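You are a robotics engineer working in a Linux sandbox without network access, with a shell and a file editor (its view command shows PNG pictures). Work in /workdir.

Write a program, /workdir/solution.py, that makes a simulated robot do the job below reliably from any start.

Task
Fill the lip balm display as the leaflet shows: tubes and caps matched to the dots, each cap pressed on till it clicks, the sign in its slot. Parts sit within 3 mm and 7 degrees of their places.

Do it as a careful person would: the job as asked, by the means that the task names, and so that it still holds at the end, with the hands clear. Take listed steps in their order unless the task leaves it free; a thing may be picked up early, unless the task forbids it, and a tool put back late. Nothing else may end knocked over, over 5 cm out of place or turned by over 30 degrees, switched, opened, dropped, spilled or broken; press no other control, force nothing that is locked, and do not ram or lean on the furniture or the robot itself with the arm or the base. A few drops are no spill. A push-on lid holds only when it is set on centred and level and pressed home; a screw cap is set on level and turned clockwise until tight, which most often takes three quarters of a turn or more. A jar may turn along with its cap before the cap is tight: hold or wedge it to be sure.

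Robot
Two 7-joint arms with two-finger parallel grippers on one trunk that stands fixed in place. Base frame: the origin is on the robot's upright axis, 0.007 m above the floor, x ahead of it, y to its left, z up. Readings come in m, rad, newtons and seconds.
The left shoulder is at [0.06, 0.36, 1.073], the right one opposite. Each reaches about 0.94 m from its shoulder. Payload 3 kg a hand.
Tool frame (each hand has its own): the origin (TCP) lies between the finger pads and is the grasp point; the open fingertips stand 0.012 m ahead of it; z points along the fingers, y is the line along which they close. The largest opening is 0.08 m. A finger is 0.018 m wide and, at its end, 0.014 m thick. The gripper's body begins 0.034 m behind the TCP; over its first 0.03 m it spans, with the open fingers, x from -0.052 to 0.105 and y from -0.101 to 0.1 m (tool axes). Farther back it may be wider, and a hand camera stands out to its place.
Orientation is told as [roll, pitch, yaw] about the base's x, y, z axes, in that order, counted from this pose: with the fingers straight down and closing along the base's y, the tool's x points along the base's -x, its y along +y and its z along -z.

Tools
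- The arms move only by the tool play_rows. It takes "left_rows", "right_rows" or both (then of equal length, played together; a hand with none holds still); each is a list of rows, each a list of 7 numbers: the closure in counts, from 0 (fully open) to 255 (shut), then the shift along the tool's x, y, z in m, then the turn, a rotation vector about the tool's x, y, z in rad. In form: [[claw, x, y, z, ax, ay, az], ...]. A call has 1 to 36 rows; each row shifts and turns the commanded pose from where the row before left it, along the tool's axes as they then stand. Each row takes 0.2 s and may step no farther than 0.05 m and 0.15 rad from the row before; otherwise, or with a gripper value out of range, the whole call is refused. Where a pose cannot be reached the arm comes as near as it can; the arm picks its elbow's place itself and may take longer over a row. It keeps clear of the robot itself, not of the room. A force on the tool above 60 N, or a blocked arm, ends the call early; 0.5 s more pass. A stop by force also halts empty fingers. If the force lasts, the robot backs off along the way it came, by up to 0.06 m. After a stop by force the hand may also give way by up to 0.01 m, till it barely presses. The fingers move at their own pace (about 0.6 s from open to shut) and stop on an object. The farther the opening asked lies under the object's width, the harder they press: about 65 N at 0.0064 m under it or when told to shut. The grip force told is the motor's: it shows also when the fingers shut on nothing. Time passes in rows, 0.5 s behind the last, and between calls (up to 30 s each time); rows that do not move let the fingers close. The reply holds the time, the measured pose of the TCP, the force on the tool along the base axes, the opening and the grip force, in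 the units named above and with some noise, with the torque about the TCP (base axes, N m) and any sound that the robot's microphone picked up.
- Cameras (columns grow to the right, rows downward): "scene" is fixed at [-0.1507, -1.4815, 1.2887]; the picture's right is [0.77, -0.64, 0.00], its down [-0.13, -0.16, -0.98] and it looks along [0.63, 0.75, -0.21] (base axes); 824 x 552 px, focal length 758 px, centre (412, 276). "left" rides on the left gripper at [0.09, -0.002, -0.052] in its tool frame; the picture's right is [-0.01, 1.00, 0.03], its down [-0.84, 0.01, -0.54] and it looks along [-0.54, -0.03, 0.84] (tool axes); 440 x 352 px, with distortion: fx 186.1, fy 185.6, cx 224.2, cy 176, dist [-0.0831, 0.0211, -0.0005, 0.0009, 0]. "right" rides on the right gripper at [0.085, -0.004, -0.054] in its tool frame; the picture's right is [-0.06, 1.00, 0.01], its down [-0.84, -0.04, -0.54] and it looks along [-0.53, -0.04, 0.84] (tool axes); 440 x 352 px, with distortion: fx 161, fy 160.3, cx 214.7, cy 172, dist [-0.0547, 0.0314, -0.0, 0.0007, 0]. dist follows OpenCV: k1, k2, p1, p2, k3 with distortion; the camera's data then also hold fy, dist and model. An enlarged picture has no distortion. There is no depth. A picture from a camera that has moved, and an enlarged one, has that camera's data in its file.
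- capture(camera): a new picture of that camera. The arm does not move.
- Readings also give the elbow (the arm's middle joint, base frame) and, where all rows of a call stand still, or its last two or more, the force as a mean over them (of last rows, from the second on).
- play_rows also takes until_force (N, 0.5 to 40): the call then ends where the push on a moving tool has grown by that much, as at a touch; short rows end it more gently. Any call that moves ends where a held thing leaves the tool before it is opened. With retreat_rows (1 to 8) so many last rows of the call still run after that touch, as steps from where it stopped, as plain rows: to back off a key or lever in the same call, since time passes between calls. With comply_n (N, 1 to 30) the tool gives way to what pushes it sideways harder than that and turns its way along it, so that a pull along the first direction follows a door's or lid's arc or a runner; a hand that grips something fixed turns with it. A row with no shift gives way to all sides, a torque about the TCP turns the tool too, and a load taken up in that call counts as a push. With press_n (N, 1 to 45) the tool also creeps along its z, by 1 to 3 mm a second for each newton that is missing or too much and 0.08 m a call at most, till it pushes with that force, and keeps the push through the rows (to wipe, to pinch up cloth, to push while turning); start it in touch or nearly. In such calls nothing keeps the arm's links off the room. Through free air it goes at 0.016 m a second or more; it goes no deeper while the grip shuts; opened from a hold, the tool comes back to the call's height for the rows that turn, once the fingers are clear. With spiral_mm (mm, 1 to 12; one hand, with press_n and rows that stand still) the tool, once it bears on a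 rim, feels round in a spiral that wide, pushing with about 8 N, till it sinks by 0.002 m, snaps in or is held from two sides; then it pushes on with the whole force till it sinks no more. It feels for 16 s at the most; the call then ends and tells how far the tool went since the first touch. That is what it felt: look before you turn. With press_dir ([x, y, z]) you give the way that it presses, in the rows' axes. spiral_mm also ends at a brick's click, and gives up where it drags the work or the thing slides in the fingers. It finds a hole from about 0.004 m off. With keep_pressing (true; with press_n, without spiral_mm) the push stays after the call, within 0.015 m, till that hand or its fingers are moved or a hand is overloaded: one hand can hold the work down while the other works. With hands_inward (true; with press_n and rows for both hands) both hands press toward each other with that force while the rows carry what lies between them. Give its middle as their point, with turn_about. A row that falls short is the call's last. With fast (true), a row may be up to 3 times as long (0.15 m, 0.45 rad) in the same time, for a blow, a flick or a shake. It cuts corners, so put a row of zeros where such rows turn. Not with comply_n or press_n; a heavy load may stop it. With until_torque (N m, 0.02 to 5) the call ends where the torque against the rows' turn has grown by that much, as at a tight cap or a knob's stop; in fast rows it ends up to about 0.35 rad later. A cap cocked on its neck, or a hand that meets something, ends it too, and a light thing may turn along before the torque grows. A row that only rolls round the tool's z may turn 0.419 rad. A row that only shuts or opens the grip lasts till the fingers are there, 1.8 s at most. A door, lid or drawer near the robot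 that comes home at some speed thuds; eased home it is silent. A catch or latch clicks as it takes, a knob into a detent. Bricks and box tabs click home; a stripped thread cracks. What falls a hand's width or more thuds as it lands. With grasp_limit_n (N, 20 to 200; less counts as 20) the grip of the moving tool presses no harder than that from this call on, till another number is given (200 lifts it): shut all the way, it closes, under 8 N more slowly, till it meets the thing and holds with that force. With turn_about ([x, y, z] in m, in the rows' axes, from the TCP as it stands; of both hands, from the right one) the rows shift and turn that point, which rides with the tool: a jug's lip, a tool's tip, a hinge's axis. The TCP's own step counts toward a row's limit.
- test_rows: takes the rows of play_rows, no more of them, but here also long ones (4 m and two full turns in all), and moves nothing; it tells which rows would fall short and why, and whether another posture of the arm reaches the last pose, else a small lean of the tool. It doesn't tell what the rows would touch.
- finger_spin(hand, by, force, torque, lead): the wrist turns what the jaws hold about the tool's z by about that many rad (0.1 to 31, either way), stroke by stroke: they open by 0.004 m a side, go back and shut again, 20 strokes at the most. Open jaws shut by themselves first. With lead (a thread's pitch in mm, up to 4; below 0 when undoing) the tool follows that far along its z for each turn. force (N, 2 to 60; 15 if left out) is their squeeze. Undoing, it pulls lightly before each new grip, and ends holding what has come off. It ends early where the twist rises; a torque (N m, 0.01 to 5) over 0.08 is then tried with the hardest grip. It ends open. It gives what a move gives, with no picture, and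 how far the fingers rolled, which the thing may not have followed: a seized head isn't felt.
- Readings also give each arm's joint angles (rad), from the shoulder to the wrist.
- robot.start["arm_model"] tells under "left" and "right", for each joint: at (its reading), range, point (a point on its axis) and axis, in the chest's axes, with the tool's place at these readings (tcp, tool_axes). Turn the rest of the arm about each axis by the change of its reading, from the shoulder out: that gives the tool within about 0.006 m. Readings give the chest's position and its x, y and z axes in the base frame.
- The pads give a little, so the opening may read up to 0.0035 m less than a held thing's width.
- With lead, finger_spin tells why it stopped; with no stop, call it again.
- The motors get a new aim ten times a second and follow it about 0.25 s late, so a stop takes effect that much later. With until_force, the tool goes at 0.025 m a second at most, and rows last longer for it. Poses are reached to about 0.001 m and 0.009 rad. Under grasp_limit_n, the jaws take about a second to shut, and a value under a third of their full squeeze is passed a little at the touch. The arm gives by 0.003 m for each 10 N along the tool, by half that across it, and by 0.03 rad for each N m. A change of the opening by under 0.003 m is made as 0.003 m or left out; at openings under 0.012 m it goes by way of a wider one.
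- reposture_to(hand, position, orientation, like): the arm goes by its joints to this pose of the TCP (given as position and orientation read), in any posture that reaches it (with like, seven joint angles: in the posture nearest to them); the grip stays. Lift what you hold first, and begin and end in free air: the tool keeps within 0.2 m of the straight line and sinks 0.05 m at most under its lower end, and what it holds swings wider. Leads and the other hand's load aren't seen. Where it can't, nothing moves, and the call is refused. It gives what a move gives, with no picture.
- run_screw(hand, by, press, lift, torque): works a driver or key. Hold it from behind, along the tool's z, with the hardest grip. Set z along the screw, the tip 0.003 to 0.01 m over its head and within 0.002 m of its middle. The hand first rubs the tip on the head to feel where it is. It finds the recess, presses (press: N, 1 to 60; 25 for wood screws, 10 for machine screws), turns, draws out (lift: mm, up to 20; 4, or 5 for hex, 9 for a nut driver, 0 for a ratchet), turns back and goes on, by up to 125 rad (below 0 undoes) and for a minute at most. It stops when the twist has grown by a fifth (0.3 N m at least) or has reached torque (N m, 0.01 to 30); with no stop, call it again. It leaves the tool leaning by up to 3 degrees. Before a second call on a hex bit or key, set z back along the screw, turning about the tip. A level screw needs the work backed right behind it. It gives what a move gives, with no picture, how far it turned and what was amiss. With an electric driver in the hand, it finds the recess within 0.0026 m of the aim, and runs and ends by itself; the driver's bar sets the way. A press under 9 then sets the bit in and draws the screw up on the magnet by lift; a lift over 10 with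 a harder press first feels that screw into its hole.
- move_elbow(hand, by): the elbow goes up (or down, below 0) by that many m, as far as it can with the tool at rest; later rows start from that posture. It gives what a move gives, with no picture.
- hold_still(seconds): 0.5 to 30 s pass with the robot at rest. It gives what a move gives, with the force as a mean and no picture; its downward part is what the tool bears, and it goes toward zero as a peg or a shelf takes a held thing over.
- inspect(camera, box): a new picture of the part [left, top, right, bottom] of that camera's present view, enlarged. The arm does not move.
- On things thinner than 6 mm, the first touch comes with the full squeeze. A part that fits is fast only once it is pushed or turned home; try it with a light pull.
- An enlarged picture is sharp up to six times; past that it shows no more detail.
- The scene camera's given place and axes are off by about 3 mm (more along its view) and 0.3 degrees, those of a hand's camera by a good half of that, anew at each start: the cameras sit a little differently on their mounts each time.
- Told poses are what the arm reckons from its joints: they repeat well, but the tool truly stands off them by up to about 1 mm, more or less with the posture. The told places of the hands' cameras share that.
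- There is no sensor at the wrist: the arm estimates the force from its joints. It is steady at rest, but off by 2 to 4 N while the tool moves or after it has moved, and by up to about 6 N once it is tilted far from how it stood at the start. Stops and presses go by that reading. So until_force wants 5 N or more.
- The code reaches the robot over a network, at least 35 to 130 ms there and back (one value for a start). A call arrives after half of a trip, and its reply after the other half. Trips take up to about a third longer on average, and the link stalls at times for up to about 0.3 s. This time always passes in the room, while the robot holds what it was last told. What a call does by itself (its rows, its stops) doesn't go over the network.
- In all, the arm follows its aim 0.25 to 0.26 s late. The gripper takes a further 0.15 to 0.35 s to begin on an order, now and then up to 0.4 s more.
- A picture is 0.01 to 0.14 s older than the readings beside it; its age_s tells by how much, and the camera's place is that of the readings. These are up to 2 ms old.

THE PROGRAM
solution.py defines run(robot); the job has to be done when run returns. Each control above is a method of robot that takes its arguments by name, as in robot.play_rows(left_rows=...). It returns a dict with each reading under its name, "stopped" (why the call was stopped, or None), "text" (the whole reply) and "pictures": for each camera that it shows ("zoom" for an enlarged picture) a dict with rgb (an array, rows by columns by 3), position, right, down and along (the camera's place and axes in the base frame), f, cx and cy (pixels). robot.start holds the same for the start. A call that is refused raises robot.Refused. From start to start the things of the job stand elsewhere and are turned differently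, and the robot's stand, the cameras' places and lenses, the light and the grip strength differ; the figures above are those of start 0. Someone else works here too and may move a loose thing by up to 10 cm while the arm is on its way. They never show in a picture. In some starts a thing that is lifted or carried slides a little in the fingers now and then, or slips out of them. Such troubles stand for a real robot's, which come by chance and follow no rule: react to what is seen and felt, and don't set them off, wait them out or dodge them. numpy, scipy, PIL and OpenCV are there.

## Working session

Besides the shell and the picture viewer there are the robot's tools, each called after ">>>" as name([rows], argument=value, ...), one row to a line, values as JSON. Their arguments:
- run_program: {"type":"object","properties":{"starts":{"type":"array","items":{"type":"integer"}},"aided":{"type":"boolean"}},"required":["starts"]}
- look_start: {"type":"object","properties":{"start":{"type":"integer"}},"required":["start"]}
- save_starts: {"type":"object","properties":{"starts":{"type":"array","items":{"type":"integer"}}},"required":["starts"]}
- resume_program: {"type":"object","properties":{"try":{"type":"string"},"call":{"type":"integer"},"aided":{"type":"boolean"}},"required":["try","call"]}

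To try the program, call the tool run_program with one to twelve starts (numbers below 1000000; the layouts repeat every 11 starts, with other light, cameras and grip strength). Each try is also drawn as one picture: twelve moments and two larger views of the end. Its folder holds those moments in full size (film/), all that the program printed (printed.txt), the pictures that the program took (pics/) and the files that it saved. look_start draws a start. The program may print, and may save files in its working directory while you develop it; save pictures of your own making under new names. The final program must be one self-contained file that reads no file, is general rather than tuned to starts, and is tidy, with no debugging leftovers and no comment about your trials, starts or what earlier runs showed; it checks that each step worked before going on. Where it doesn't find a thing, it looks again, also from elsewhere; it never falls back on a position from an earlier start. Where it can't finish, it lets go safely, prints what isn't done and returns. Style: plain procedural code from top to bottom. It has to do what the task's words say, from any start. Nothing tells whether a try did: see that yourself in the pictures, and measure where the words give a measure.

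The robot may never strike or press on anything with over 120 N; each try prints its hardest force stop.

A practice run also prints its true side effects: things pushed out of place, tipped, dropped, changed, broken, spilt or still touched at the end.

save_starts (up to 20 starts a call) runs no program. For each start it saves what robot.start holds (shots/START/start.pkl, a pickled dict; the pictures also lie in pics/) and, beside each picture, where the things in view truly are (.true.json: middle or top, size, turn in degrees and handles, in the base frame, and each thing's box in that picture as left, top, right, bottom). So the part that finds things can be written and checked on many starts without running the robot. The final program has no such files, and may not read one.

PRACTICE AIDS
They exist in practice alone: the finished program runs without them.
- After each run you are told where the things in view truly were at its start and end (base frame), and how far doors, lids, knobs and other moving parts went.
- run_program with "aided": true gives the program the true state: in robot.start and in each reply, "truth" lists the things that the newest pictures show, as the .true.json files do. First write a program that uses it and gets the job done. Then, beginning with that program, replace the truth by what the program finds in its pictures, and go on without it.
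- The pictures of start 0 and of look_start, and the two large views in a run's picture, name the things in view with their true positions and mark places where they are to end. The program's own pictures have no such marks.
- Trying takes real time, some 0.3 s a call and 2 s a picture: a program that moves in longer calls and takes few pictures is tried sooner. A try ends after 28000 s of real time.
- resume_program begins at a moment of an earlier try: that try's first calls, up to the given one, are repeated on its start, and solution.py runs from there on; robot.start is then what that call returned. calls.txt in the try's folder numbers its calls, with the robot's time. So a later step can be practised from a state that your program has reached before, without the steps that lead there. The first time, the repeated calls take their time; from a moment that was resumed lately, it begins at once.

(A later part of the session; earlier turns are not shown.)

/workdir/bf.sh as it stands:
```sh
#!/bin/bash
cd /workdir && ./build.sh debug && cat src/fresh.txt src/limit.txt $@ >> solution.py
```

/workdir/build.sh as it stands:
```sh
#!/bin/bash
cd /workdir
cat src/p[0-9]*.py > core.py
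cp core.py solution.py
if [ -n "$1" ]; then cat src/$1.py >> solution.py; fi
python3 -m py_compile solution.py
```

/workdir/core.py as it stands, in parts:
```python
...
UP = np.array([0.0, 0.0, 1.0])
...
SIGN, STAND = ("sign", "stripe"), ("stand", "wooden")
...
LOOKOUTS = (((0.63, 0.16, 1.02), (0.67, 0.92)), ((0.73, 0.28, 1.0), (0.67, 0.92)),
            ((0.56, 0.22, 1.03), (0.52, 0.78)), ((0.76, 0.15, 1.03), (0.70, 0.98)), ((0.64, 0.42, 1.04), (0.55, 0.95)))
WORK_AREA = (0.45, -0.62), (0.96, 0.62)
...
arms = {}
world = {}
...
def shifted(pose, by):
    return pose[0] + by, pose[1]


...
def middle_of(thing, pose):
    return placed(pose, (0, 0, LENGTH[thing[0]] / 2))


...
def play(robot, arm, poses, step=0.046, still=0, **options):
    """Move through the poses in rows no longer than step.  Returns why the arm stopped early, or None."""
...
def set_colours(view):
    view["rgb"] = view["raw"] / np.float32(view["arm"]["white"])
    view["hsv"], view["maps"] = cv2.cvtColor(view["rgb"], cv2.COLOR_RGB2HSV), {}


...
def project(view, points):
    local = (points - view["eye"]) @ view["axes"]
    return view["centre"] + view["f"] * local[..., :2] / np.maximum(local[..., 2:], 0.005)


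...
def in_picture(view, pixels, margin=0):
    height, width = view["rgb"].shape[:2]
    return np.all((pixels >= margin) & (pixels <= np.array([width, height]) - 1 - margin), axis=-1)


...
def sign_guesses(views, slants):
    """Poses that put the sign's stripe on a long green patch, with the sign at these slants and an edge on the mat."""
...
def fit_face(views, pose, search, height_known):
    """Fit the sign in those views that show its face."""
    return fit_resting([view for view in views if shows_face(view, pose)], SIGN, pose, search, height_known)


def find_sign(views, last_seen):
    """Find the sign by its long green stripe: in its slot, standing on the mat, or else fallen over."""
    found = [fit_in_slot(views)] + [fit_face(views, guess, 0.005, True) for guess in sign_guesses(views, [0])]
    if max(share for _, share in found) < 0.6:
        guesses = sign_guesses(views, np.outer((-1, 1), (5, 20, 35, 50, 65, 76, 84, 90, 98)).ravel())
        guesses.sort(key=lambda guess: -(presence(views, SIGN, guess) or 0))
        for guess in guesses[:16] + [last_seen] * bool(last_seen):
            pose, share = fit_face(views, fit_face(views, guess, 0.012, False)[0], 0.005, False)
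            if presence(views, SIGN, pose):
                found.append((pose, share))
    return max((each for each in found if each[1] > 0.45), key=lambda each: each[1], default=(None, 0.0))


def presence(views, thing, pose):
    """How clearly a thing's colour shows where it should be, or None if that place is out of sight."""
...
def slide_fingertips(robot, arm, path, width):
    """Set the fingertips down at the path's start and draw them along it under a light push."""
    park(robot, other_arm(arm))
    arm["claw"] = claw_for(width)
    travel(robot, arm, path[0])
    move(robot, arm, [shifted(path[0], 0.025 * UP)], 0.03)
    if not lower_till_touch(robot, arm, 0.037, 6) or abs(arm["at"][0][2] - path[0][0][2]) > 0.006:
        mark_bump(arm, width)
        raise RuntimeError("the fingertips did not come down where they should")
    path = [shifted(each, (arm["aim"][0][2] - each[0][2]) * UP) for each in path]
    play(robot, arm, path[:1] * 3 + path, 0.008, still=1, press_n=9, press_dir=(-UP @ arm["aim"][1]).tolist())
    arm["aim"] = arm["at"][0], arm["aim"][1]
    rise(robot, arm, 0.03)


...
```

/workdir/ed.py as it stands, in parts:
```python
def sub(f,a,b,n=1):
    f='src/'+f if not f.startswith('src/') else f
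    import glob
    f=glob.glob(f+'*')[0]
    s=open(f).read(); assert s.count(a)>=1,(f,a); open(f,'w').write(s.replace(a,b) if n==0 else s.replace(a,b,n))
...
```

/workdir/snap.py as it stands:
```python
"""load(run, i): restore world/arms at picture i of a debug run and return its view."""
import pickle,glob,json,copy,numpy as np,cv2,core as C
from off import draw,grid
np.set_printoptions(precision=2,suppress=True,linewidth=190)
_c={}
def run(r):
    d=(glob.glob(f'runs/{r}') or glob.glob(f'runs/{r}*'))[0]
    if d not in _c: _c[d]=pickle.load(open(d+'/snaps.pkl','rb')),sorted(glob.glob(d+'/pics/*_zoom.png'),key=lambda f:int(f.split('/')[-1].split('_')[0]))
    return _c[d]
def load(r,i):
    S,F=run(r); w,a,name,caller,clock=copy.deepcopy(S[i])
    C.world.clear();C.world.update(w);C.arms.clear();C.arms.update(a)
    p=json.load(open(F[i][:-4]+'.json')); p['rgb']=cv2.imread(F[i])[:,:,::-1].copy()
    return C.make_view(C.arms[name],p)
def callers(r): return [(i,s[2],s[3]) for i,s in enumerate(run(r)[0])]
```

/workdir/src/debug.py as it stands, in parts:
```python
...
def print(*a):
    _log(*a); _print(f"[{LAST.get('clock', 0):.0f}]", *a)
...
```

```bash
cd /workdir && cut -c1-260 runs/037_start49/log.txt | tail -n +2; grep -E "slide_fing|feel_table" runs/037_start49/moves.txt | cut -c1-230 | head -50
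```

```text
[680] calibrate_camera #0 left [ 2.26 -1.88 -2.8 ]
[685] calibrate_camera #1 right [-1.85  0.98 -0.21]
[696] find_sign #13 0.97 [ 780.86 -292.7   752.32] head=-137 slant=90 off=73,109
[696] find_sign #13 0.97 [ 780.86 -292.7   752.32] head=-137 slant=90 off=73,109
[696] find_things #13 0.97 views=12
[696] find_clutter #13 2069
[696] survey #13 mat=0.7503 k=0.9355 stand=[807.71  37.69 750.07] -17.8 loose=1 lying=[('sign', 'stripe')] errors=[]
[696] plan_push #13 [ 780.86 -292.7   752.32] head=-137 slant=90 off=73,109 cost=0.232 right p=[ 831.48 -368.36  763.68] spin=80 tilt=15 stretch=0.686 -> [ 766.25 -309.82  763.68] expect [ 738.4  -237.05  752.32] head=-148 slant=90 off=62,45
[727]    press 9 [ 6.1 -4.3  9.7] [ 770.3 -313.9  764.4]
[743] find_sign #25 0.97 [ 740.58 -244.46  752.15] head=-145 slant=90 off=65,53
[743] find_sign #25 0.97 [ 740.58 -244.46  752.15] head=-145 slant=90 off=65,53
[743] find_things #25 0.97 views=12
[743] find_clutter #25 483
[743] survey #25 mat=0.7503 k=0.9355 stand=[807.5   38.23 750.12] -17.9 loose=1 lying=[('sign', 'stripe')] errors=[]
[743] plan_push #25 [ 740.58 -244.46  752.15] head=-145 slant=90 off=65,53 cost=0.115 right p=[ 765.56 -338.43  762.55] spin=60 tilt=0 stretch=0.627 -> [ 697.5  -264.11  762.55] expect [ 712.51 -180.34  752.15] head=-167 slant=90 off=43,4
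[775]    press 9 [ 4.3 -7.4  7.6] [ 701.2 -269.1  762.7]
[792] find_sign #37 0.89 [ 723.1  -185.57  751.34] head=-164 slant=90 off=46,5
[792] find_sign #37 0.89 [ 723.1  -185.57  751.34] head=-164 slant=90 off=46,5
[792] find_things #37 0.89 views=12
[792] find_clutter #37 77
[792] survey #37 mat=0.7503 k=0.9355 stand=[804.89  43.17 750.07] -18.2 loose=1 lying=[('sign', 'stripe')] errors=[]
[792] plan_push #37 [ 723.1  -185.57  751.34] head=-164 slant=90 off=46,5 cost=0.068 right p=[ 802.26 -217.02  762.55] spin=60 tilt=0 stretch=0.676 -> [ 687.47 -251.08  762.55] expect [ 653.12 -184.02  751.34] head=161 slant=90 off=11,39
[824]    press 9 [ 9.8  6.4 11. ] [ 692.1 -248.9  762.6]
[840] find_things #49 0.00 views=12
[854] find_sign #55 0.86 [ 655.41 -177.26  751.77] head=160 slant=90 off=10,30
[854] find_sign #55 0.86 [ 655.41 -177.26  751.77] head=160 slant=90 off=10,30
[854] find_things #55 0.86 views=18
[854] find_clutter #55 1536
[854] survey #55 mat=0.7503 k=0.9355 stand=[803.    41.63 750.1 ] -18.4 loose=1 lying=[('sign', 'stripe')] errors=[]
[892] feel_table_edge #55 0.5348 y=-0.151
[905]    press 9 [ 4.8 -3.5 11.1] [ 608.5 -149.4  762.6]
[919] find_things #67 0.00 views=12
[932] find_sign #73 0.84 [ 489.84 -115.21  783.38] head=-32 slant=55 off=178,58
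[932] find_sign #73 0.84 [ 489.84 -115.21  783.38] head=-32 slant=55 off=178,58
[932] find_things #73 0.84 views=18
[932] find_clutter #73 511
[932] survey #73 mat=0.7503 k=0.9355 stand=[775.54  52.16 750.37] -22.0 loose=1 lying=[('sign', 'stripe')] errors=[(('sign', 'stripe'), 81.6)]
[932] plan_push #73 [ 489.84 -115.21  783.38] head=-32 slant=55 off=178,58 cost=0.678 left p=[ 489.84 -115.21  795.58] spin=-100 tilt=0 stretch=0.557 -> [ 566.67 -137.52  795.58] expect [ 566.67 -137.52  783.38] head=-32 slant=55 off=178,37
[960] Trouble: the fingertips did not come down where they should
[978] find_things #85 0.00 views=12
[991] find_sign #91 0.90 [ 486.39 -115.84  790.81] head=-31 slant=61 off=179,60
[991] find_sign #91 0.90 [ 486.39 -115.84  790.81] head=-31 slant=61 off=179,60
[991] find_things #91 0.90 views=18
[991] find_clutter #91 500
[991] survey #91 mat=0.7503 k=0.9355 stand=[775.57  52.22 750.37] -22.0 loose=1 lying=[('sign', 'stripe')] errors=[(('sign', 'stripe'), 87.8)]
[991] plan_push #91 [ 486.39 -115.84  790.81] head=-31 slant=61 off=179,60 cost=0.686 left p=[ 486.39 -115.84  803.01] spin=-100 tilt=0 stretch=0.555 -> [ 563.37 -137.59  803.01] expect [ 563.37 -137.59  790.81] head=-31 slant=61 off=179,39
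[1019] Trouble: the fingertips did not come down where they should
[1038] find_things #103 0.00 views=12
[1051] find_sign #109 0.89 [ 487.08 -118.8   792.46] head=-31 slant=56 off=179,62
[1051] find_sign #109 0.89 [ 487.08 -118.8   792.46] head=-31 slant=56 off=179,62
[1051] find_things #109 0.89 views=18
[1051] find_clutter #109 512
[1051] survey #109 mat=0.7503 k=0.9355 stand=[775.38  52.33 750.43] -22.0 loose=1 lying=[('sign', 'stripe')] errors=[(('sign', 'stripe'), 87.8)]
[1051] plan_push #109 [ 487.08 -118.8   792.46] head=-31 slant=56 off=179,62 cost=0.692 left p=[ 487.08 -118.8   804.66] spin=-100 tilt=0 stretch=0.557 -> [ 564.32 -139.63  804.66] expect [ 564.32 -139.63  792.46] head=-31 slant=56 off=179,40
[1077] Trouble: the fingertips did not come down where they should
[1082] real 357 cpu 121 pictures 110
[720.4] recover_sign>slide_fingertips>move r at=[ 831.5 -368.5  788.5] miss=[ 0.02 -0.14 -0.18] [-0.2  0.  -0.4] F=[ 2.   2.1 -0.1] T=[-0.1   0.27  0.1 ] w=0.0 g=0.1 q=[-0.25  1.11  0.3   1.12 -0.02  0.92 -1.49] ["right joints all
[722.8] recover_sign>slide_fingertips>lower_till_touch r at=[ 830.9 -369.4  764.3] miss=[-0.58 -1.04 12.62] [-0.2  0.1 -0.4] F=[1.8 1.  0.4] T=[-0.08  0.29  0.03] w=0.0 g=0.1 q=[-0.24  1.16  0.3   1.09 -0.02  0.9  -1.5 ] ["right j
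[727.2] work_on>recover_sign>slide_fingertips r at=[ 770.3 -313.9  764.4] miss=[ 4.05 -4.08  0.1 ] [-0.5 -0.4 -0.4] F=[ 6.1 -4.3  9.7] T=[-0.23  0.31  0.12] w=0.0 g=0.0 q=[-0.24  0.95  0.32  1.52 -0.01  0.65 -1.43] ["right joints 
[728.6] slide_fingertips>rise>move r at=[ 766.7 -308.7  787.3] miss=[-3.6  5.2 -7.1] [-0.2  0.  -0.4] F=[ 0.8  2.4 -1.8] T=[-0.1   0.04 -0.03] w=0.0 g=0.1 q=[-0.25  0.89  0.34  1.56 -0.01  0.68 -1.42] ["right joints allow a turn a
[729.8] slide_fingertips>rise>move r at=[ 770.3 -314.1  794. ] miss=[ 0.  -0.2 -0.4] [-0.2  0.  -0.4] F=[ 2.   2.1 -2.3] T=[-0.03  0.32  0.05] w=0.0 g=0.1 q=[-0.26  0.89  0.34  1.54 -0.01  0.7  -1.43] ["right joints allow a turn a
[768.4] recover_sign>slide_fingertips>move r at=[ 765.3 -338.9  786.9] miss=[-0.26 -0.47 -0.65] [-0.2  0.2 -0.2] F=[ 0.3  2.5 -0.5] T=[-0.07  0.   -0.02] w=0.6 g=0.1 q=[-0.13  0.88  0.2   1.51 -0.22  0.78 -0.89] ["right joints all
[770.8] recover_sign>slide_fingertips>lower_till_touch r at=[ 764.8 -339.4  762.5] miss=[-0.5 -0.5 12.6] [-0.1  0.1 -0.2] F=[ 0.9  2.1 -0.4] T=[-0.07  0.19 -0.04] w=0.0 g=28.3 q=[-0.13  0.93  0.19  1.5  -0.23  0.74 -0.89] ["right 
[775.3] work_on>recover_sign>slide_fingertips r at=[ 701.2 -269.1  762.7] miss=[ 3.7  -4.99  0.2 ] [-0.2 -0.3 -0.4] F=[ 4.3 -7.4  7.6] T=[ 0.07  0.19 -0.06] w=0.0 g=42.8 q=[-0.04  0.78  0.19  1.79 -0.25  0.59 -0.74] ["right joints
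[776.7] slide_fingertips>rise>move r at=[ 697.6 -263.5  786.6] miss=[-3.6  5.6 -6.1] [ 0.   0.3 -0.4] F=[ 2.2  2.3 -2.5] T=[-0.28  0.21 -0.14] w=0.0 g=43.1 q=[-0.05  0.72  0.21  1.81 -0.23  0.64 -0.74] ["right joints allow a turn 
[777.9] slide_fingertips>rise>move r at=[ 701.3 -269.6  793.4] miss=[ 0.1 -0.5  0.7] [ 0.1  0.2 -0.4] F=[ 1.1  2.6 -0.4] T=[-0.12  0.09 -0.14] w=0.0 g=42.9 q=[-0.06  0.72  0.21  1.8  -0.23  0.65 -0.76] ["right joints allow a turn 
[816.8] recover_sign>slide_fingertips>move r at=[ 802.5 -216.6  787.8] miss=[0.24 0.42 0.25] [ 0.   0.  -0.2] F=[ 2.3  1.6 -0.1] T=[-0.07  0.15 -0.02] w=0.0 g=0.0 q=[ 0.04  1.05  0.23  1.19 -0.25  0.93 -0.74] ["right joints allow 
[819.3] recover_sign>slide_fingertips>lower_till_touch r at=[ 802.2 -216.9  762.5] miss=[-0.06  0.12 11.95] [ 0.   0.  -0.3] F=[1.6 3.2 0.4] T=[-0.12  0.14 -0.1 ] w=0.0 g=0.2 q=[ 0.04  1.1   0.22  1.16 -0.26  0.91 -0.74] ["right j
[824.5] work_on>recover_sign>slide_fingertips r at=[ 692.1 -248.9  762.6] miss=[4.63 2.18 0.1 ] [ 0.2 -0.4 -0.3] F=[ 9.8  6.4 11. ] T=[-0.07  0.27 -0.08] w=0.0 g=0.0 q=[-0.05  0.77  0.22  1.81 -0.28  0.58 -0.69] ["right joints all
[825.9] slide_fingertips>rise>move r at=[ 687.1 -250.7  784.2] miss=[-5.  -1.8 -8.4] [-0.2 -0.  -0.4] F=[ 0.4  1.9 -0.5] T=[-0.07  0.   -0.09] w=0.0 g=0.0 q=[-0.05  0.71  0.23  1.85 -0.27  0.61 -0.69] ["right joints allow a turn a
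[827.1] slide_fingertips>rise>move r at=[ 692.6 -248.8  793. ] miss=[0.5 0.1 0.4] [-0.2 -0.  -0.4] F=[ 1.8  3.3 -0.7] T=[-0.28  0.29 -0.08] w=0.0 g=0.0 q=[-0.05  0.71  0.24  1.83 -0.27  0.64 -0.7 ] ["right joints allow a turn abou
[881.9] feel_table_edge>move r at=[ 450.  -151.3  777.3] miss=[ 0.   -0.37 -0.05] [ 0.   0.2 -0.2] F=[1.  0.3 0.5] T=[ 0.04  0.02 -0.06] w=0.0 g=43.3 q=[ 0.25  0.37  0.19  2.55 -0.28  0.24  0.7 ] ["right joints allow a turn about 
[884.3] feel_table_edge>lower_till_touch r at=[ 449.8 -151.5  742.5] miss=[-0.2  -0.57  0.15] [ 0.   0.2 -0.2] F=[1.8 1.  0.1] T=[ 0.06  0.14 -0.13] w=0.0 g=42.5 q=[ 0.31  0.48  0.12  2.51 -0.33  0.17  0.74] ["right joints allow a
[890.4] recover_sign>feel_table_edge r at=[ 526.1 -151.5  742.3] miss=[-93.9   -0.57  -0.05] [ 0.   0.2 -0.2] F=[ 0.5  1.4 -0.5] T=[-0.07  0.21 -0.1 ] w=0.0 g=42.9 q=[ 0.2   0.58  0.17  2.29 -0.32  0.3   0.65] ["right joints allow
[892.3] feel_table_edge>move r at=[ 518.5 -151.5  782.2] miss=[ 0.4  0.  -0.1] [ 0.   0.2 -0.2] F=[0.4 1.4 0.3] T=[-0.1   0.1  -0.05] w=0.0 g=43.2 q=[ 0.17  0.46  0.22  2.35 -0.27  0.36  0.62] ["right joints allow a turn about the
[897.3] recover_sign>slide_fingertips>move r at=[ 718.3 -213.9  787.2] miss=[-0.47 -0.06 -0.35] [-0.1  0.1 -0.3] F=[ 0.7  1.9 -1.3] T=[-0.14  0.21  0.06] w=59.5 g=0.0 q=[ 0.11  0.78  0.12  1.68 -0.13  0.69  0.83] ["right joints al
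[899.7] recover_sign>slide_fingertips>lower_till_touch r at=[ 719.1 -214.   762.5] miss=[ 0.33 -0.16 11.95] [ 0.   0.  -0.3] F=[ 1.   2.7 -1.2] T=[-0.16  0.09 -0.04] w=59.5 g=0.1 q=[ 0.12  0.83  0.11  1.66 -0.14  0.65  0.83] ["rig
[904.7] work_on>recover_sign>slide_fingertips r at=[ 608.5 -149.4  762.6] miss=[ 3.05 -0.98  0.1 ] [-0.1 -0.2 -0.3] F=[ 4.8 -3.5 11.1] T=[-0.18  0.2  -0.13] w=59.5 g=0.0 q=[ 0.25  0.64  0.1   2.04 -0.15  0.46  1.  ] ["right joints
[906.1] slide_fingertips>rise>move r at=[ 604.6 -147.7  786.8] miss=[-3.9  1.7 -5.8] [-0.1  0.1 -0.3] F=[ 0.6  2.2 -0.9] T=[-0.11  0.02 -0.01] w=59.5 g=0.0 q=[ 0.25  0.58  0.12  2.07 -0.14  0.5   0.99] ["right joints allow a turn 
[907.4] slide_fingertips>rise>move r at=[ 608.5 -149.4  792.8] miss=[0.  0.  0.2] [-0.1  0.1 -0.3] F=[ 0.5  2.1 -0.6] T=[-0.16  0.02 -0.03] w=59.5 g=0.0 q=[ 0.24  0.57  0.12  2.06 -0.13  0.52  0.99] ["right joints allow a turn abo
[957.0] recover_sign>slide_fingertips>move l at=[ 489.2 -114.4  820.5] miss=[-0.64  0.81 -0.08] [-0.1  0.2  0. ] F=[0.4 0.4 0.9] T=[ 0.02 -0.06 -0.08] w=0.2 g=0.0 q=[ 0.59  0.65  0.26  1.85 -0.24  0.68 -0.76] ["left joints allow a
[959.7] recover_sign>slide_fingertips>lower_till_touch l at=[ 489.1 -115.2  783.1] miss=[-0.1 -0.8 -0.4] [-0.1  0.2  0. ] F=[-1.2  1.6  1.3] T=[-0.12 -0.26  0.21] w=0.2 g=0.1 q=[ 0.6   0.72  0.24  1.83 -0.27  0.62 -0.74] ["left jo
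[1016.2] recover_sign>slide_fingertips>move l at=[ 485.9 -115.7  828.1] miss=[-0.49  0.14  0.09] [-0.1  0.   0.1] F=[-1.7  1.7  0.6] T=[-0.29 -0.31  0.05] w=0.0 g=0.1 q=[ 0.55  0.63  0.31  1.86 -0.28  0.69 -0.73] ["left joints all
[1018.9] recover_sign>slide_fingertips>lower_till_touch l at=[ 485.7 -115.6  790.8] miss=[-0.69  0.24 -0.21] [-0.1  0.   0. ] F=[0.7 0.1 1.2] T=[ 0.11  0.03 -0.03] w=0.0 g=0.0 q=[ 0.57  0.71  0.28  1.84 -0.31  0.63 -0.71] ["left j
[1074.4] recover_sign>slide_fingertips>move l at=[ 486.5 -118.8  829.3] miss=[-0.58 -0.   -0.36] [0.2 0.2 0.2] F=[ 0.1 -0.4 -0.5] T=[ 0.09  0.01 -0.01] w=0.0 g=27.3 q=[ 0.52  0.65  0.34  1.84 -0.31  0.71 -0.7 ] ["left joints allow
[1077.0] recover_sign>slide_fingertips>lower_till_touch l at=[ 486.3 -118.6  792.4] miss=[-0.2  0.2  0.1] [0.2 0.2 0.2] F=[1.2 0.8 0.6] T=[-0.1  -0.07  0.  ] w=0.0 g=27.4 q=[ 0.54  0.72  0.32  1.83 -0.34  0.65 -0.68] ["left joints
```

View /workdir/runs/037_start49/film.png

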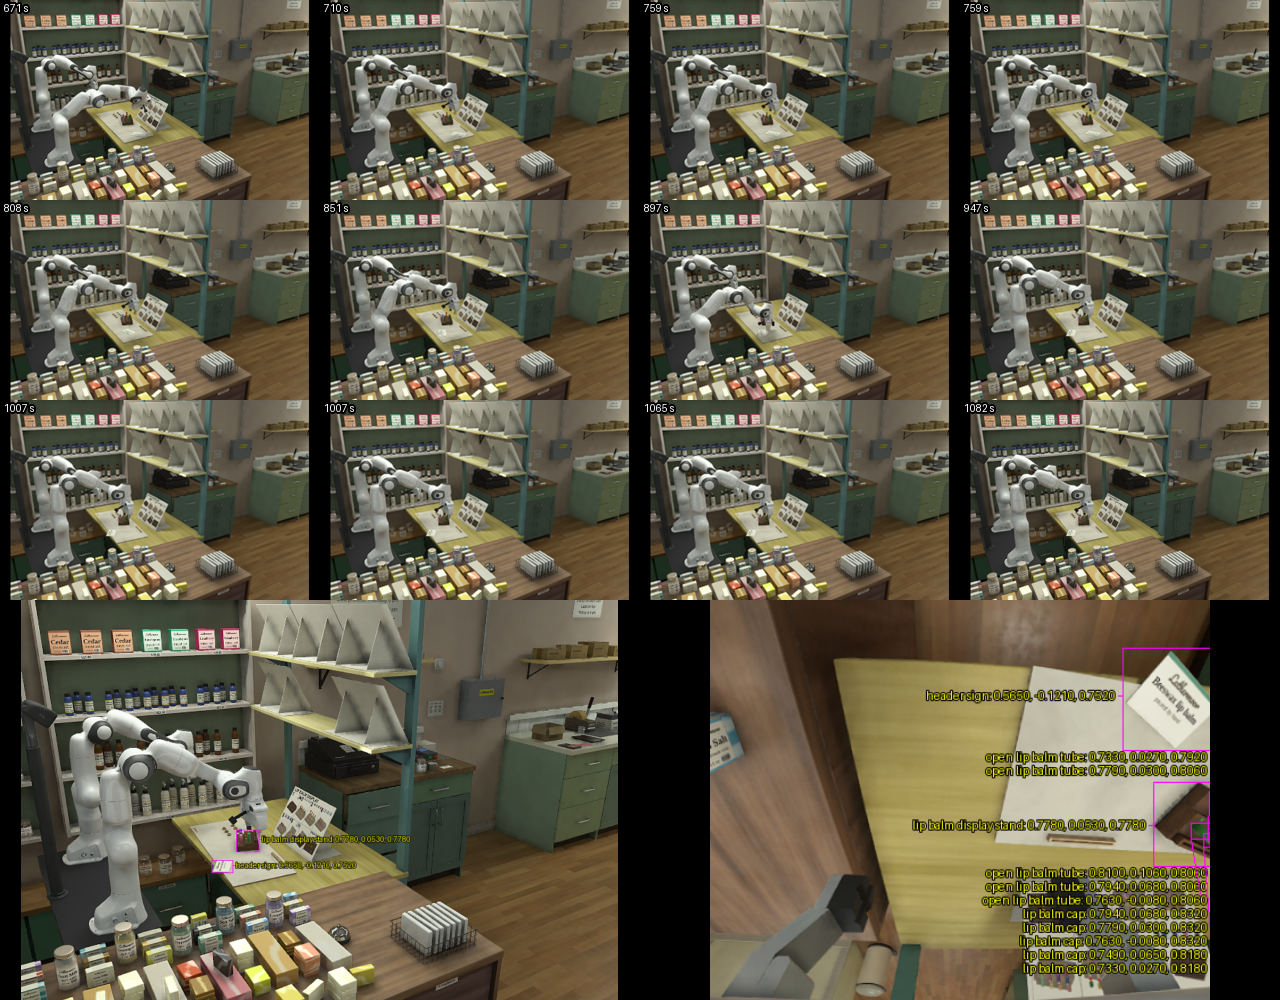

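```bash
cd /workdir; cat > t_tmp.py <<'E'
import snap,core as C,numpy as np,cv2
r='037_start49'
vs=[snap.load(r,i) for i in range(56,74)]; snap.load(r,74); last=C.world['loose'].pop(C.SIGN)
for v in vs: v['arm']=C.arms[v['arm']['name']]; C.set_colours(v)
g=C.sign_guesses(vs,[-90,90]); print(len(g))
for x in g:
    p=C.presence(vs,C.SIGN,x)
    if p: 
        pose,share=C.fit_face(vs, C.fit_face(vs, x, 0.012, False)[0], 0.005, False)
        print(C.middle_of(C.SIGN,x), p, C.middle_of(C.SIGN,pose)*1e3, share)
ims=[cv2.resize(np.clip(v['rgb'],0,255).astype(np.uint8)[:,:,::-1],(440,352)) for v in vs[:6]+vs[12:]]
cv2.imwrite('v/a.png',np.vstack([np.hstack(ims[i:i+3]) for i in range(0,12,3)]))
E
python3 t_tmp.py
```

```text
40
[ 0.87 -0.04  0.75] 0.0125 [860.86 -38.44 762.47] 0.04918032786885246
[ 0.82 -0.1   0.75] 0.0125 [ 817.21 -101.49  747.99] 0.11774744027303755
[ 0.84 -0.09  0.75] 0.0074626864 [837.89 -93.81 748.41] 0.07936507936507936
[ 0.77 -0.13  0.75] 0.0074626864 [ 774.6  -133.81  754.15] 0.026722925457102673
[ 0.84 -0.02  0.75] 0.018181818 [835.79 -24.47 746.49] 0.038461538461538464
[ 0.88 -0.05  0.75] 0.008380444 [876.9  -53.85 753.78] 0.09292929292929293
[ 0.8  -0.09  0.75] 0.018181818 [794.47 -91.06 751.3 ] 0.11531190926275993
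[ 0.83 -0.11  0.75] 0.008380444 [ 837.01 -104.92  743.5 ] 0.04791344667697063
[ 0.6  -0.06  0.75] 0.5779671 [601.51 -60.97 748.2 ] 0.363265306122449
[ 0.56 -0.12  0.75] 1.0 [ 564.73 -122.74  753.02] 0.8315217391304348
[ 0.53 -0.02  0.75] 0.5779671 [537.15 -19.16 748.02] 0.3333333333333333
[ 0.5  -0.08  0.75] 1.0 [500.13 -81.73 752.46] 0.7054263565891473
[ 0.58 -0.1   0.75] 0.86136204 [580.73 -95.75 749.2 ] 0.49065420560747663
[ 0.57 -0.12  0.75] 1.0 [ 564.73 -122.74  753.02] 0.8315217391304348
[ 0.51 -0.06  0.75] 0.86136204 [512.61 -60.2  747.5 ] 0.5761589403973509
[ 0.5  -0.08  0.75] 1.0 [500.37 -80.97 751.33] 0.7121212121212122
[0.56 0.1  0.75] 0.26086956 [572.54  94.61 751.55] 0.08837209302325581
[0.56 0.06 0.75] 0.3043478 [570.84  51.06 749.76] 0.10619469026548672
[0.49 0.1  0.75] 0.26086956 [496.4   98.29 748.66] 0.152317880794702
[0.48 0.06 0.75] 0.3043478 [494.95  55.85 749.33] 0.16875
[ 0.58 -0.1   0.75] 0.8342426 [580.73 -95.75 749.2 ] 0.49065420560747663
[ 0.57 -0.12  0.75] 1.0 [ 564.73 -122.74  753.04] 0.8315217391304348
[ 0.51 -0.06  0.75] 0.8342426 [512.35 -60.67 749.86] 0.5771812080536913
[ 0.5  -0.08  0.75] 1.0 [500.37 -80.96 751.29] 0.7121212121212122
```

View /workdir/v/a.png

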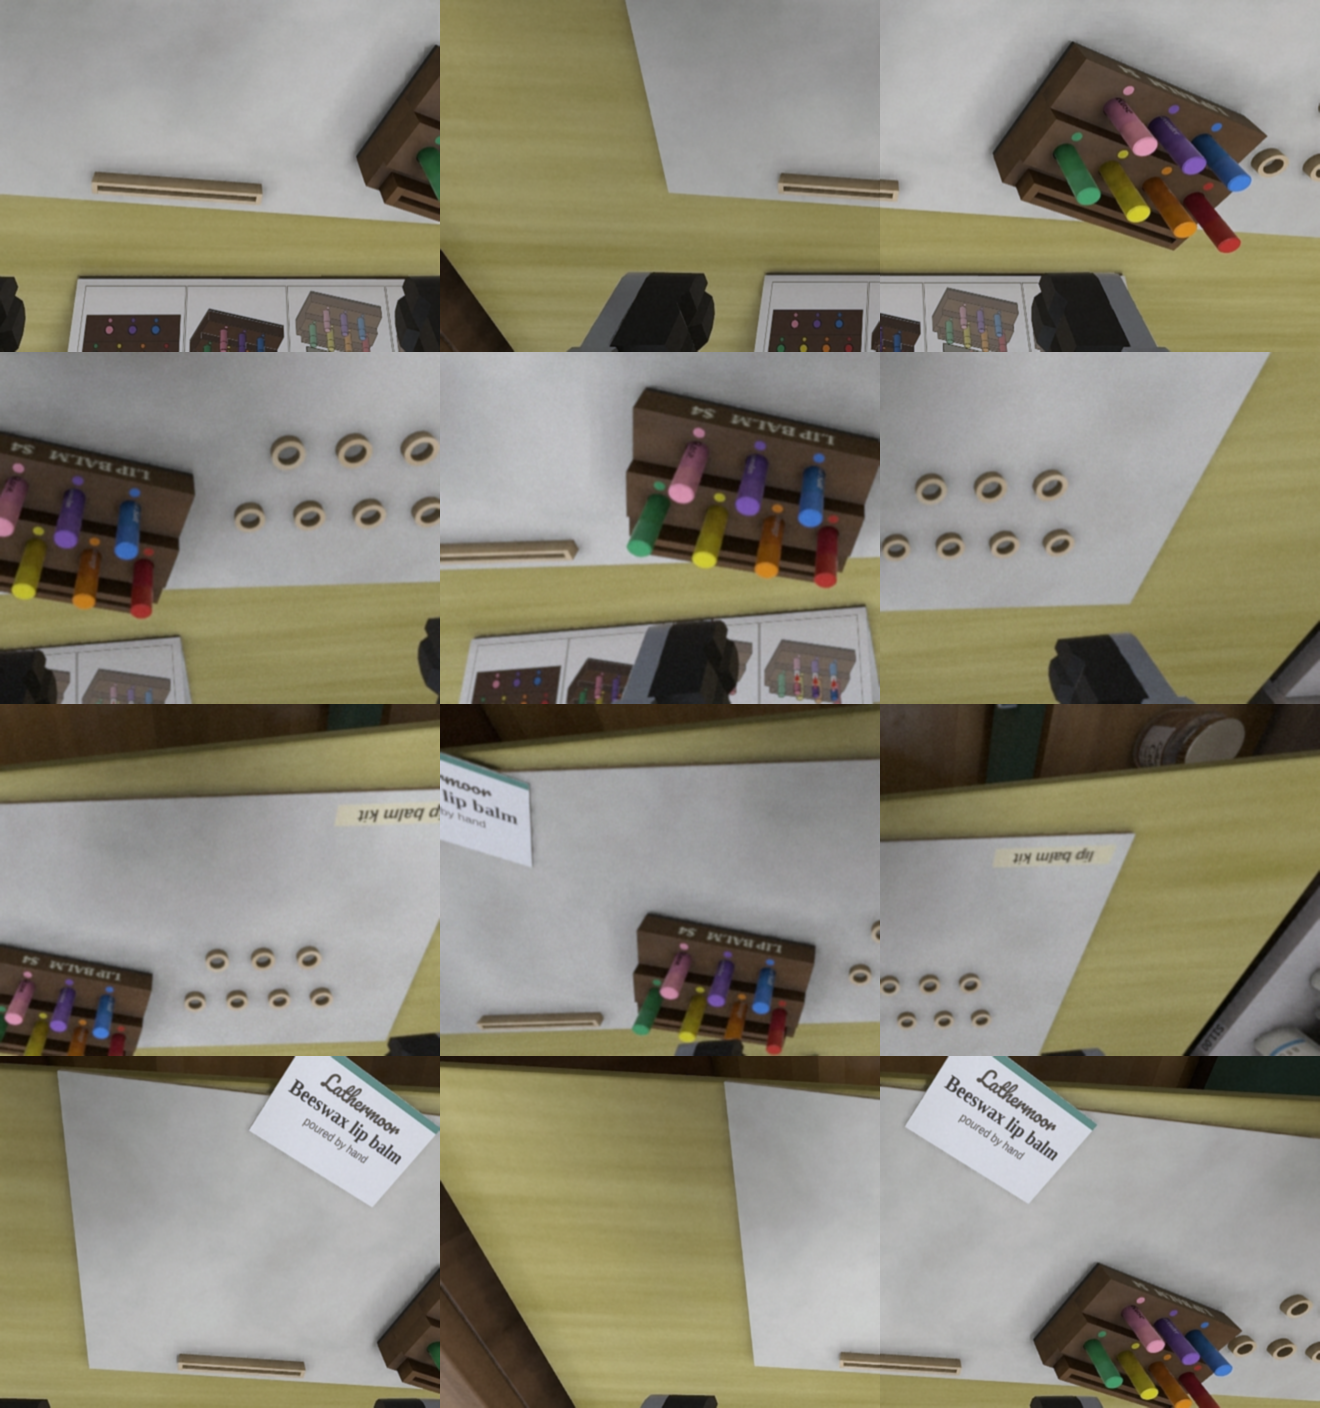

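```bash
cd /workdir && cat ed.py && python3 - <<'E'
from ed import *
sub('p5',"""            if presence(views, SIGN, pose):
                found.append""","""            whole = any(in_picture(view, project(view, middle_of(SIGN, pose)), 10) for view in views)
            if whole and presence(views, SIGN, pose):
                found.append""")
sub('p1',"((0.56, 0.22, 1.03), (0.52, 0.78))","((0.54, 0.20, 1.03), (0.49, 0.76))")
sub('p8_t',"""    path = [shifted(each, (arm["aim"][0][2] - each[0][2]) * UP) for each in path]
    play(robot, arm, path[:1] * 3 + path, 0.008, still=1, press_n=9, press_dir""","""    path = [shifted(each, (arm["aim"][0][2] - each[0][2]) * UP) for each in path]
    play(robot, arm, path[:1] * 3 + path, 0.008, still=1, press_n=5, press_dir""")
E
./bf.sh; grep -n "" runs/037_start49/calls.txt | awk -F'[ :]' '{print}' | sed -n '500,580p' | cut -c1-110 | grep -v inspect | head -60
```

```text
def sub(f,a,b,n=1):
    f='src/'+f if not f.startswith('src/') else f
    import glob
    f=glob.glob(f+'*')[0]
    s=open(f).read(); assert s.count(a)>=1,(f,a); open(f,'w').write(s.replace(a,b) if n==0 else s.replace(a,b,n))
def func(f,name,new):
    """replace top-level function `name` by the text new"""
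    import glob,re
    f=glob.glob('src/'+f+'*')[0]; s=open(f).read()
    a=s.index(f'\ndef {name}(')+1
    m=re.search(r'\n\n\n(?=def |# ---)',s[a:]); b=a+m.start() if m else len(s)-1
    new=new.strip('\n')
    if not new: open(f,'w').write(s[:a]+s[b+3:]); return
    open(f,'w').write(s[:a]+new+s[b:])
500:500 824.5 s play_rows
501:501 825.9 s play_rows
502:502 827.1 s play_rows
503:503 830.6 s play_rows
507:507 833.9 s play_rows
511:511 836.7 s play_rows
515:515 839.5 s play_rows
519:519 850.7 s play_rows
523:523 853.6 s play_rows
527:527 873.6 s play_rows
528:528 879.8 s play_rows
529:529 881.9 s play_rows
530:530 884.3 s play_rows
531:531 890.4 s play_rows
532:532 892.3 s play_rows
533:533 895.3 s play_rows
534:534 897.3 s play_rows
535:535 899.7 s play_rows
536:536 904.7 s play_rows
537:537 906.1 s play_rows
538:538 907.4 s play_rows
539:539 910.0 s play_rows
543:543 913.4 s play_rows
547:547 916.1 s play_rows
551:551 918.9 s play_rows
555:555 929.2 s play_rows
559:559 932.2 s play_rows
563:563 947.2 s play_rows
564:564 955.2 s play_rows
565:565 957.0 s play_rows
566:566 959.7 s play_rows
567:567 964.3 s play_rows
568:568 967.3 s play_rows
569:569 968.5 s play_rows
573:573 972.7 s play_rows
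577:577 975.4 s play_rows
```

>>> resume_program(try="037_start49", call=523, aided=true)

```text
start 49: the program ran to its end; ended at 1126 s after 140 calls; force stops 0; side effects: none; picture: runs/038_start49/film.png
truly, at the start (base frame, m): lip balm display stand middle [0.806, 0.038, 0.778], turned -108.0 degrees; open lip balm tube middle [0.803, 0.223, 0.781], turned 99.0 degrees; open lip balm tube middle [0.753, 0.185, 0.781], turned -32.0 degrees; open lip balm tube middle [0.806, 0.336, 0.781], turned 117.0 degrees; open lip balm tube middle [0.824, 0.18, 0.781], turned 97.0 degrees; open lip balm tube middle [0.745, 0.255, 0.781], turned 178.0 degrees; open lip balm tube middle [0.826, 0.277, 0.781], turned -143.0 degrees; open lip balm tube middle [0.766, 0.303, 0.781], turned -157.0 degrees; header sign middle [0.865, -0.219, 0.792], turned 90.0 degrees; lip balm cap middle [0.793, -0.163, 0.76], turned -117.0 degrees; lip balm cap middle [0.821, -0.142, 0.76], turned 30.0 degrees; lip balm cap middle [0.801, -0.25, 0.76], turned -165.0 degrees; lip balm cap middle [0.746, -0.151, 0.76], turned -77.0 degrees; lip balm cap middle [0.727, -0.203, 0.76], turned -132.0 degrees; lip balm cap middle [0.82, -0.297, 0.76], turned 11.0 degrees; lip balm cap middle [0.756, -0.264, 0.76], turned -61.0 degrees
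truly, at the end (base frame, m): lip balm display stand middle [0.799, 0.045, 0.778], turned -109.0 degrees; open lip balm tube middle [0.828, 0.101, 0.806], turned 98.0 degrees; open lip balm tube middle [0.815, 0.062, 0.806], turned -122.0 degrees; open lip balm tube middle [0.802, 0.023, 0.806], turned 105.0 degrees; open lip balm tube middle [0.788, -0.016, 0.806], turned 46.0 degrees; open lip balm tube middle [0.783, 0.095, 0.792], turned -143.0 degrees; open lip balm tube middle [0.769, 0.056, 0.792], turned -85.0 degrees; open lip balm tube middle [0.756, 0.017, 0.792], turned -98.0 degrees; header sign middle [0.84, 0.032, 0.83], turned 71.0 degrees; lip balm cap middle [0.828, 0.101, 0.832], turned 62.0 degrees; lip balm cap middle [0.815, 0.062, 0.832], turned 122.0 degrees; lip balm cap middle [0.802, 0.023, 0.832], turned -148.0 degrees; lip balm cap middle [0.788, -0.016, 0.832], turned -169.0 degrees; lip balm cap middle [0.783, 0.095, 0.818], turned -172.0 degrees; lip balm cap middle [0.769, 0.056, 0.818], turned -38.0 degrees; lip balm cap middle [0.756, 0.017, 0.818], turned -92.0 degrees
[1126] The display is filled.
```

```bash
cd /workdir; cut -c1-260 runs/038_start49/log.txt | tail -n +2; grep -E "pinch_over" runs/038_start49/moves.txt | cut -c1-250 | head -50
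```

```text
[856] calibrate_camera #0 left [ 2.28 -1.62 -2.59]
[859] calibrate_camera #1 right [-1.88  0.9  -0.13]
[870] find_things #13 0.00 views=12
[884] find_sign #19 0.83 [ 655.35 -177.13  750.94] head=160 slant=91 off=10,30
[884] find_sign #19 0.83 [ 655.35 -177.13  750.94] head=160 slant=91 off=10,30
[884] find_things #19 0.83 views=18
[884] find_clutter #19 1643
[884] survey #19 mat=0.7501 k=0.9360 stand=[803.04  42.   749.79] -18.5 loose=1 lying=[('sign', 'stripe')] errors=[]
[920] feel_table_edge #19 0.5348 y=-0.151
[933]    press 5 [ 4.3 -0.7  5.5] [ 607.5 -148.8  762.6]
[947] find_things #31 0.00 views=12
[961] find_sign #37 0.86 [ 563.78 -121.59  745.06] head=149 slant=101 off=1,32
[961] find_sign #37 0.86 [ 563.78 -121.59  745.06] head=149 slant=101 off=1,32
[961] find_things #37 0.86 views=18
[961] find_clutter #37 2023
[961] survey #37 mat=0.7501 k=0.9360 stand=[796.96  45.32 749.85] -19.2 loose=1 lying=[('sign', 'stripe')] errors=[(('sign', 'stripe'), 4.1)]
[1010] pinch_overhang #37 [ 514.8  -145.19  752.08] w=0.0022
[1023] find_things #49 1.00 views=12
[1023] find_clutter #49 0
[1023] survey #49 mat=0.7501 k=0.9360 stand=[796.99  45.33 749.81] -19.2 loose=0 lying=[] errors=[]
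[1034] measure_sign_in_hand #50 in_hand=[-45.17   0.    73.14] ang=0.1 err=[ 0.79 -0.11 -2.09] true tilt=0 mine=0.1
[1038] plan_take_over #50 cost=42.5 left p=[690.09  49.5  979.98] spin=-90 tilt=40 stretch=0.570 giver right p=[690.4 -44.5 983.3] spin=90 tilt=0 stretch=0.629
[1062] hand_over #50 w=0.0022
[1067] measure_sign_in_hand #51 in_hand=[ 3.11 -0.   84.27] ang=-39.9 err=[ 0.05 -2.48  0.92] true tilt=0 mine=0.2
[1071] plan_take_over #51 cost=1.9 right p=[691.09 -51.11 988.93] spin=90 tilt=30 stretch=0.582 giver left p=[690.8  49.1 985.3] spin=-90 tilt=40 stretch=0.571
[1095] hand_over #51 w=0.0022
[1103] measure_sign_in_hand #53 in_hand=[-8.79  0.   85.91] ang=-30.0 err=[ 0.59 -1.18  0.05] true tilt=0 mine=0.1
[1103] corner_depths #53 [-30.12 -30.12] at [-0.33  2.15 30.12] F=[ 2.3  1.7 -1.2]
[1105] measure_sign_in_hand #55 in_hand=[-8.03  0.   85.75] ang=-29.8 err=[-0.06 -1.61 -0.5 ] true tilt=4 mine=3.9
[1105] corner_depths #55 [ -8.13 -16.97] at [ 0.07  2.43 12.55] F=[ 2.7  1.7 -1.1]
[1105] measure_near_end #55 in_hand=[-8.03  0.27 85.75] ang=-29.8
[1109] measure_sign_in_hand #56 in_hand=[-8.12  0.27 85.57] ang=-29.9 err=[-0.13 -1.91  0.31] true tilt=4 mine=3.7
[1109] corner_depths #56 [ 4.93 -3.62] at [ 0.57  3.32 -0.65] F=[ 1.3  1.3 -1.3]
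[1112] measure_sign_in_hand #57 in_hand=[-7.61  0.27 85.61] ang=-30.0 err=[ 0.14 -1.92 -0.13] true tilt=0 mine=0.2
[1112] corner_depths #57 [17.06 17.3 ] at [  1.09   0.63 -17.18] F=[-0.2  3.3  3.4]
[1112] enter_slot #57 True lean=0 aside=0.0
[1117] insert_sign #57 [ 1.09  0.63 -0.33] F=[ 2.4  2.3 -1.6]
[1117] confirm_sign #58 done
[1126] The display is filled.
[1126] real 310 cpu 46 pictures 59
[995.6] pinch_overhang>lower_till_touch r at=[ 480.8 -126.3  754.3] miss=[ 0.5  -0.8   2.22] [-0.1  0.  -0.2] F=[ 1.2  5.8 -1.2] T=[-0.2   0.16 -0.72] w=55.7 g=0.2 q=[ 0.37  0.98  0.52  2.22 -1.97  1.96  1.4 ] ["right joints allow a turn about the to
[998.2] recover_sign>pinch_overhang r at=[ 514.9 -144.8  752.6] miss=[0.1  0.39 0.52] [-0.1  0.  -0.2] F=[-0.7  6.6 -0.8] T=[-0.15  0.08 -0.76] w=55.7 g=0.0 q=[ 0.34  0.96  0.47  2.2  -2.04  1.9   1.38] ["right joints allow a turn about the tool's z 
[1000.1] pinch_overhang>grip>set_fingers r at=[ 514.7 -144.7  752.5] miss=[-0.2  0.1 -0.1] [-0.   0.1 -0.2] F=[-0.6  6.6 -0.8] T=[-0.16  0.09 -0.77] w=2.2 g=56.3 q=[ 0.34  0.96  0.47  2.2  -2.04  1.9   1.38] ["right joints allow a turn about the tool
[1001.3] pinch_overhang>grip>set_fingers r at=[ 514.7 -144.7  752.4] miss=[-0.2  0.1 -0.2] [-0.   0.1 -0.2] F=[-0.6  6.7 -0.8] T=[-0.16  0.09 -0.77] w=2.2 g=56.1 q=[ 0.34  0.96  0.47  2.2  -2.04  1.9   1.38] ["right joints allow a turn about the tool
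[1002.5] pinch_overhang>grip>set_fingers r at=[ 514.8 -144.7  752.4] miss=[-0.1  0.1 -0.2] [-0.   0.1 -0.2] F=[-0.6  6.7 -0.7] T=[-0.15  0.09 -0.77] w=2.2 g=21.9 q=[ 0.34  0.96  0.47  2.2  -2.04  1.9   1.38] ["right joints allow a turn about the tool
```

View /workdir/runs/038_start49/film.png

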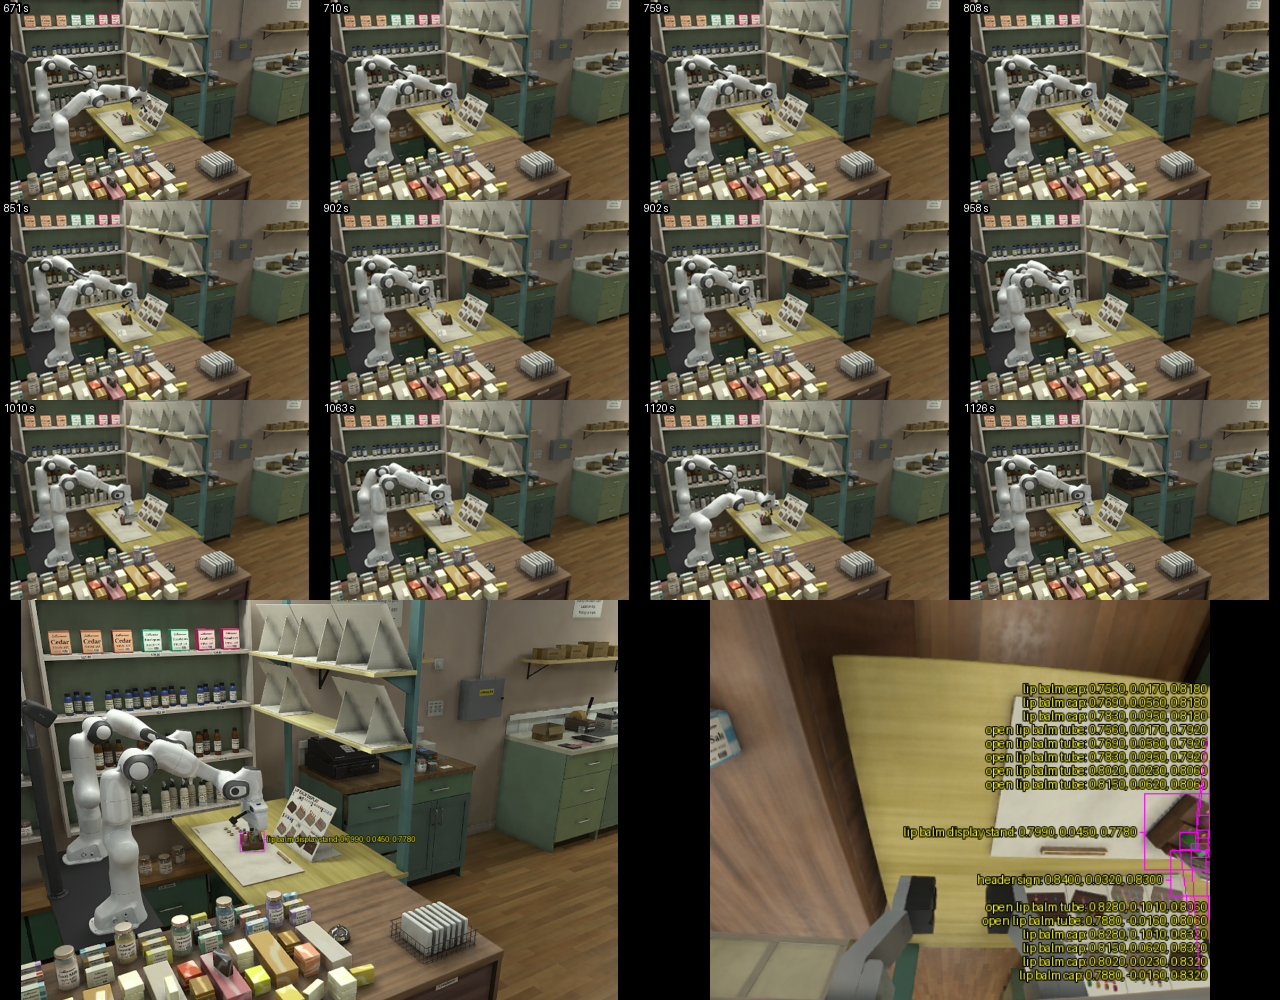

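>>> resume_program(try="030_start55", call=410, aided=true)

```text
start 55: the program ran to its end; ended at 755 s after 93 calls; force stops 0; side effects: none; picture: runs/039_start55/film.png
truly, at the start (base frame, m): lip balm display stand middle [0.767, -0.03, 0.771], turned -112.0 degrees; open lip balm tube middle [0.774, 0.243, 0.773], turned -137.0 degrees; open lip balm tube middle [0.762, 0.142, 0.773], turned -21.0 degrees; open lip balm tube middle [0.752, 0.208, 0.773], turned -92.0 degrees; open lip balm tube middle [0.822, 0.182, 0.773], turned -41.0 degrees; open lip balm tube middle [0.851, 0.2, 0.773], turned 37.0 degrees; open lip balm tube middle [0.821, 0.139, 0.773], turned 179.0 degrees; open lip balm tube middle [0.846, 0.29, 0.773], turned -151.0 degrees; header sign middle [0.831, -0.288, 0.785], turned 85.0 degrees; lip balm cap middle [0.778, -0.325, 0.752], turned -119.0 degrees; lip balm cap middle [0.763, -0.206, 0.752], turned -35.0 degrees; lip balm cap middle [0.713, -0.217, 0.752], turned 14.0 degrees; lip balm cap middle [0.74, -0.354, 0.752], turned -17.0 degrees; lip balm cap middle [0.777, -0.242, 0.752], turned 148.0 degrees; lip balm cap middle [0.698, -0.308, 0.752], turned -150.0 degrees; lip balm cap middle [0.693, -0.27, 0.752], turned -51.0 degrees
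truly, at the end (base frame, m): lip balm display stand middle [0.767, -0.029, 0.771], turned -112.0 degrees; open lip balm tube middle [0.801, 0.027, 0.8], turned -87.0 degrees; open lip balm tube middle [0.785, -0.013, 0.8], turned -31.0 degrees; open lip balm tube middle [0.769, -0.053, 0.8], turned -103.0 degrees; open lip balm tube middle [0.752, -0.092, 0.8], turned -161.0 degrees; open lip balm tube middle [0.753, 0.023, 0.785], turned 27.0 degrees; open lip balm tube middle [0.737, -0.017, 0.785], turned -122.0 degrees; open lip balm tube middle [0.72, -0.056, 0.785], turned -101.0 degrees; header sign middle [0.862, -0.312, 0.75], turned 84.0 degrees; lip balm cap middle [0.801, 0.027, 0.827], turned -130.0 degrees; lip balm cap middle [0.785, -0.013, 0.827], turned 65.0 degrees; lip balm cap middle [0.769, -0.053, 0.827], turned 25.0 degrees; lip balm cap middle [0.752, -0.092, 0.827], turned 3.0 degrees; lip balm cap middle [0.753, 0.023, 0.812], turned 158.0 degrees; lip balm cap middle [0.737, -0.017, 0.812], turned 146.0 degrees; lip balm cap middle [0.72, -0.056, 0.812], turned -91.0 degrees
[648] Trouble: the fingertips did not come down where they should
[700] Trouble: the fingertips did not come down where they should
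[751] Trouble: the fingertips did not come down where they should
```

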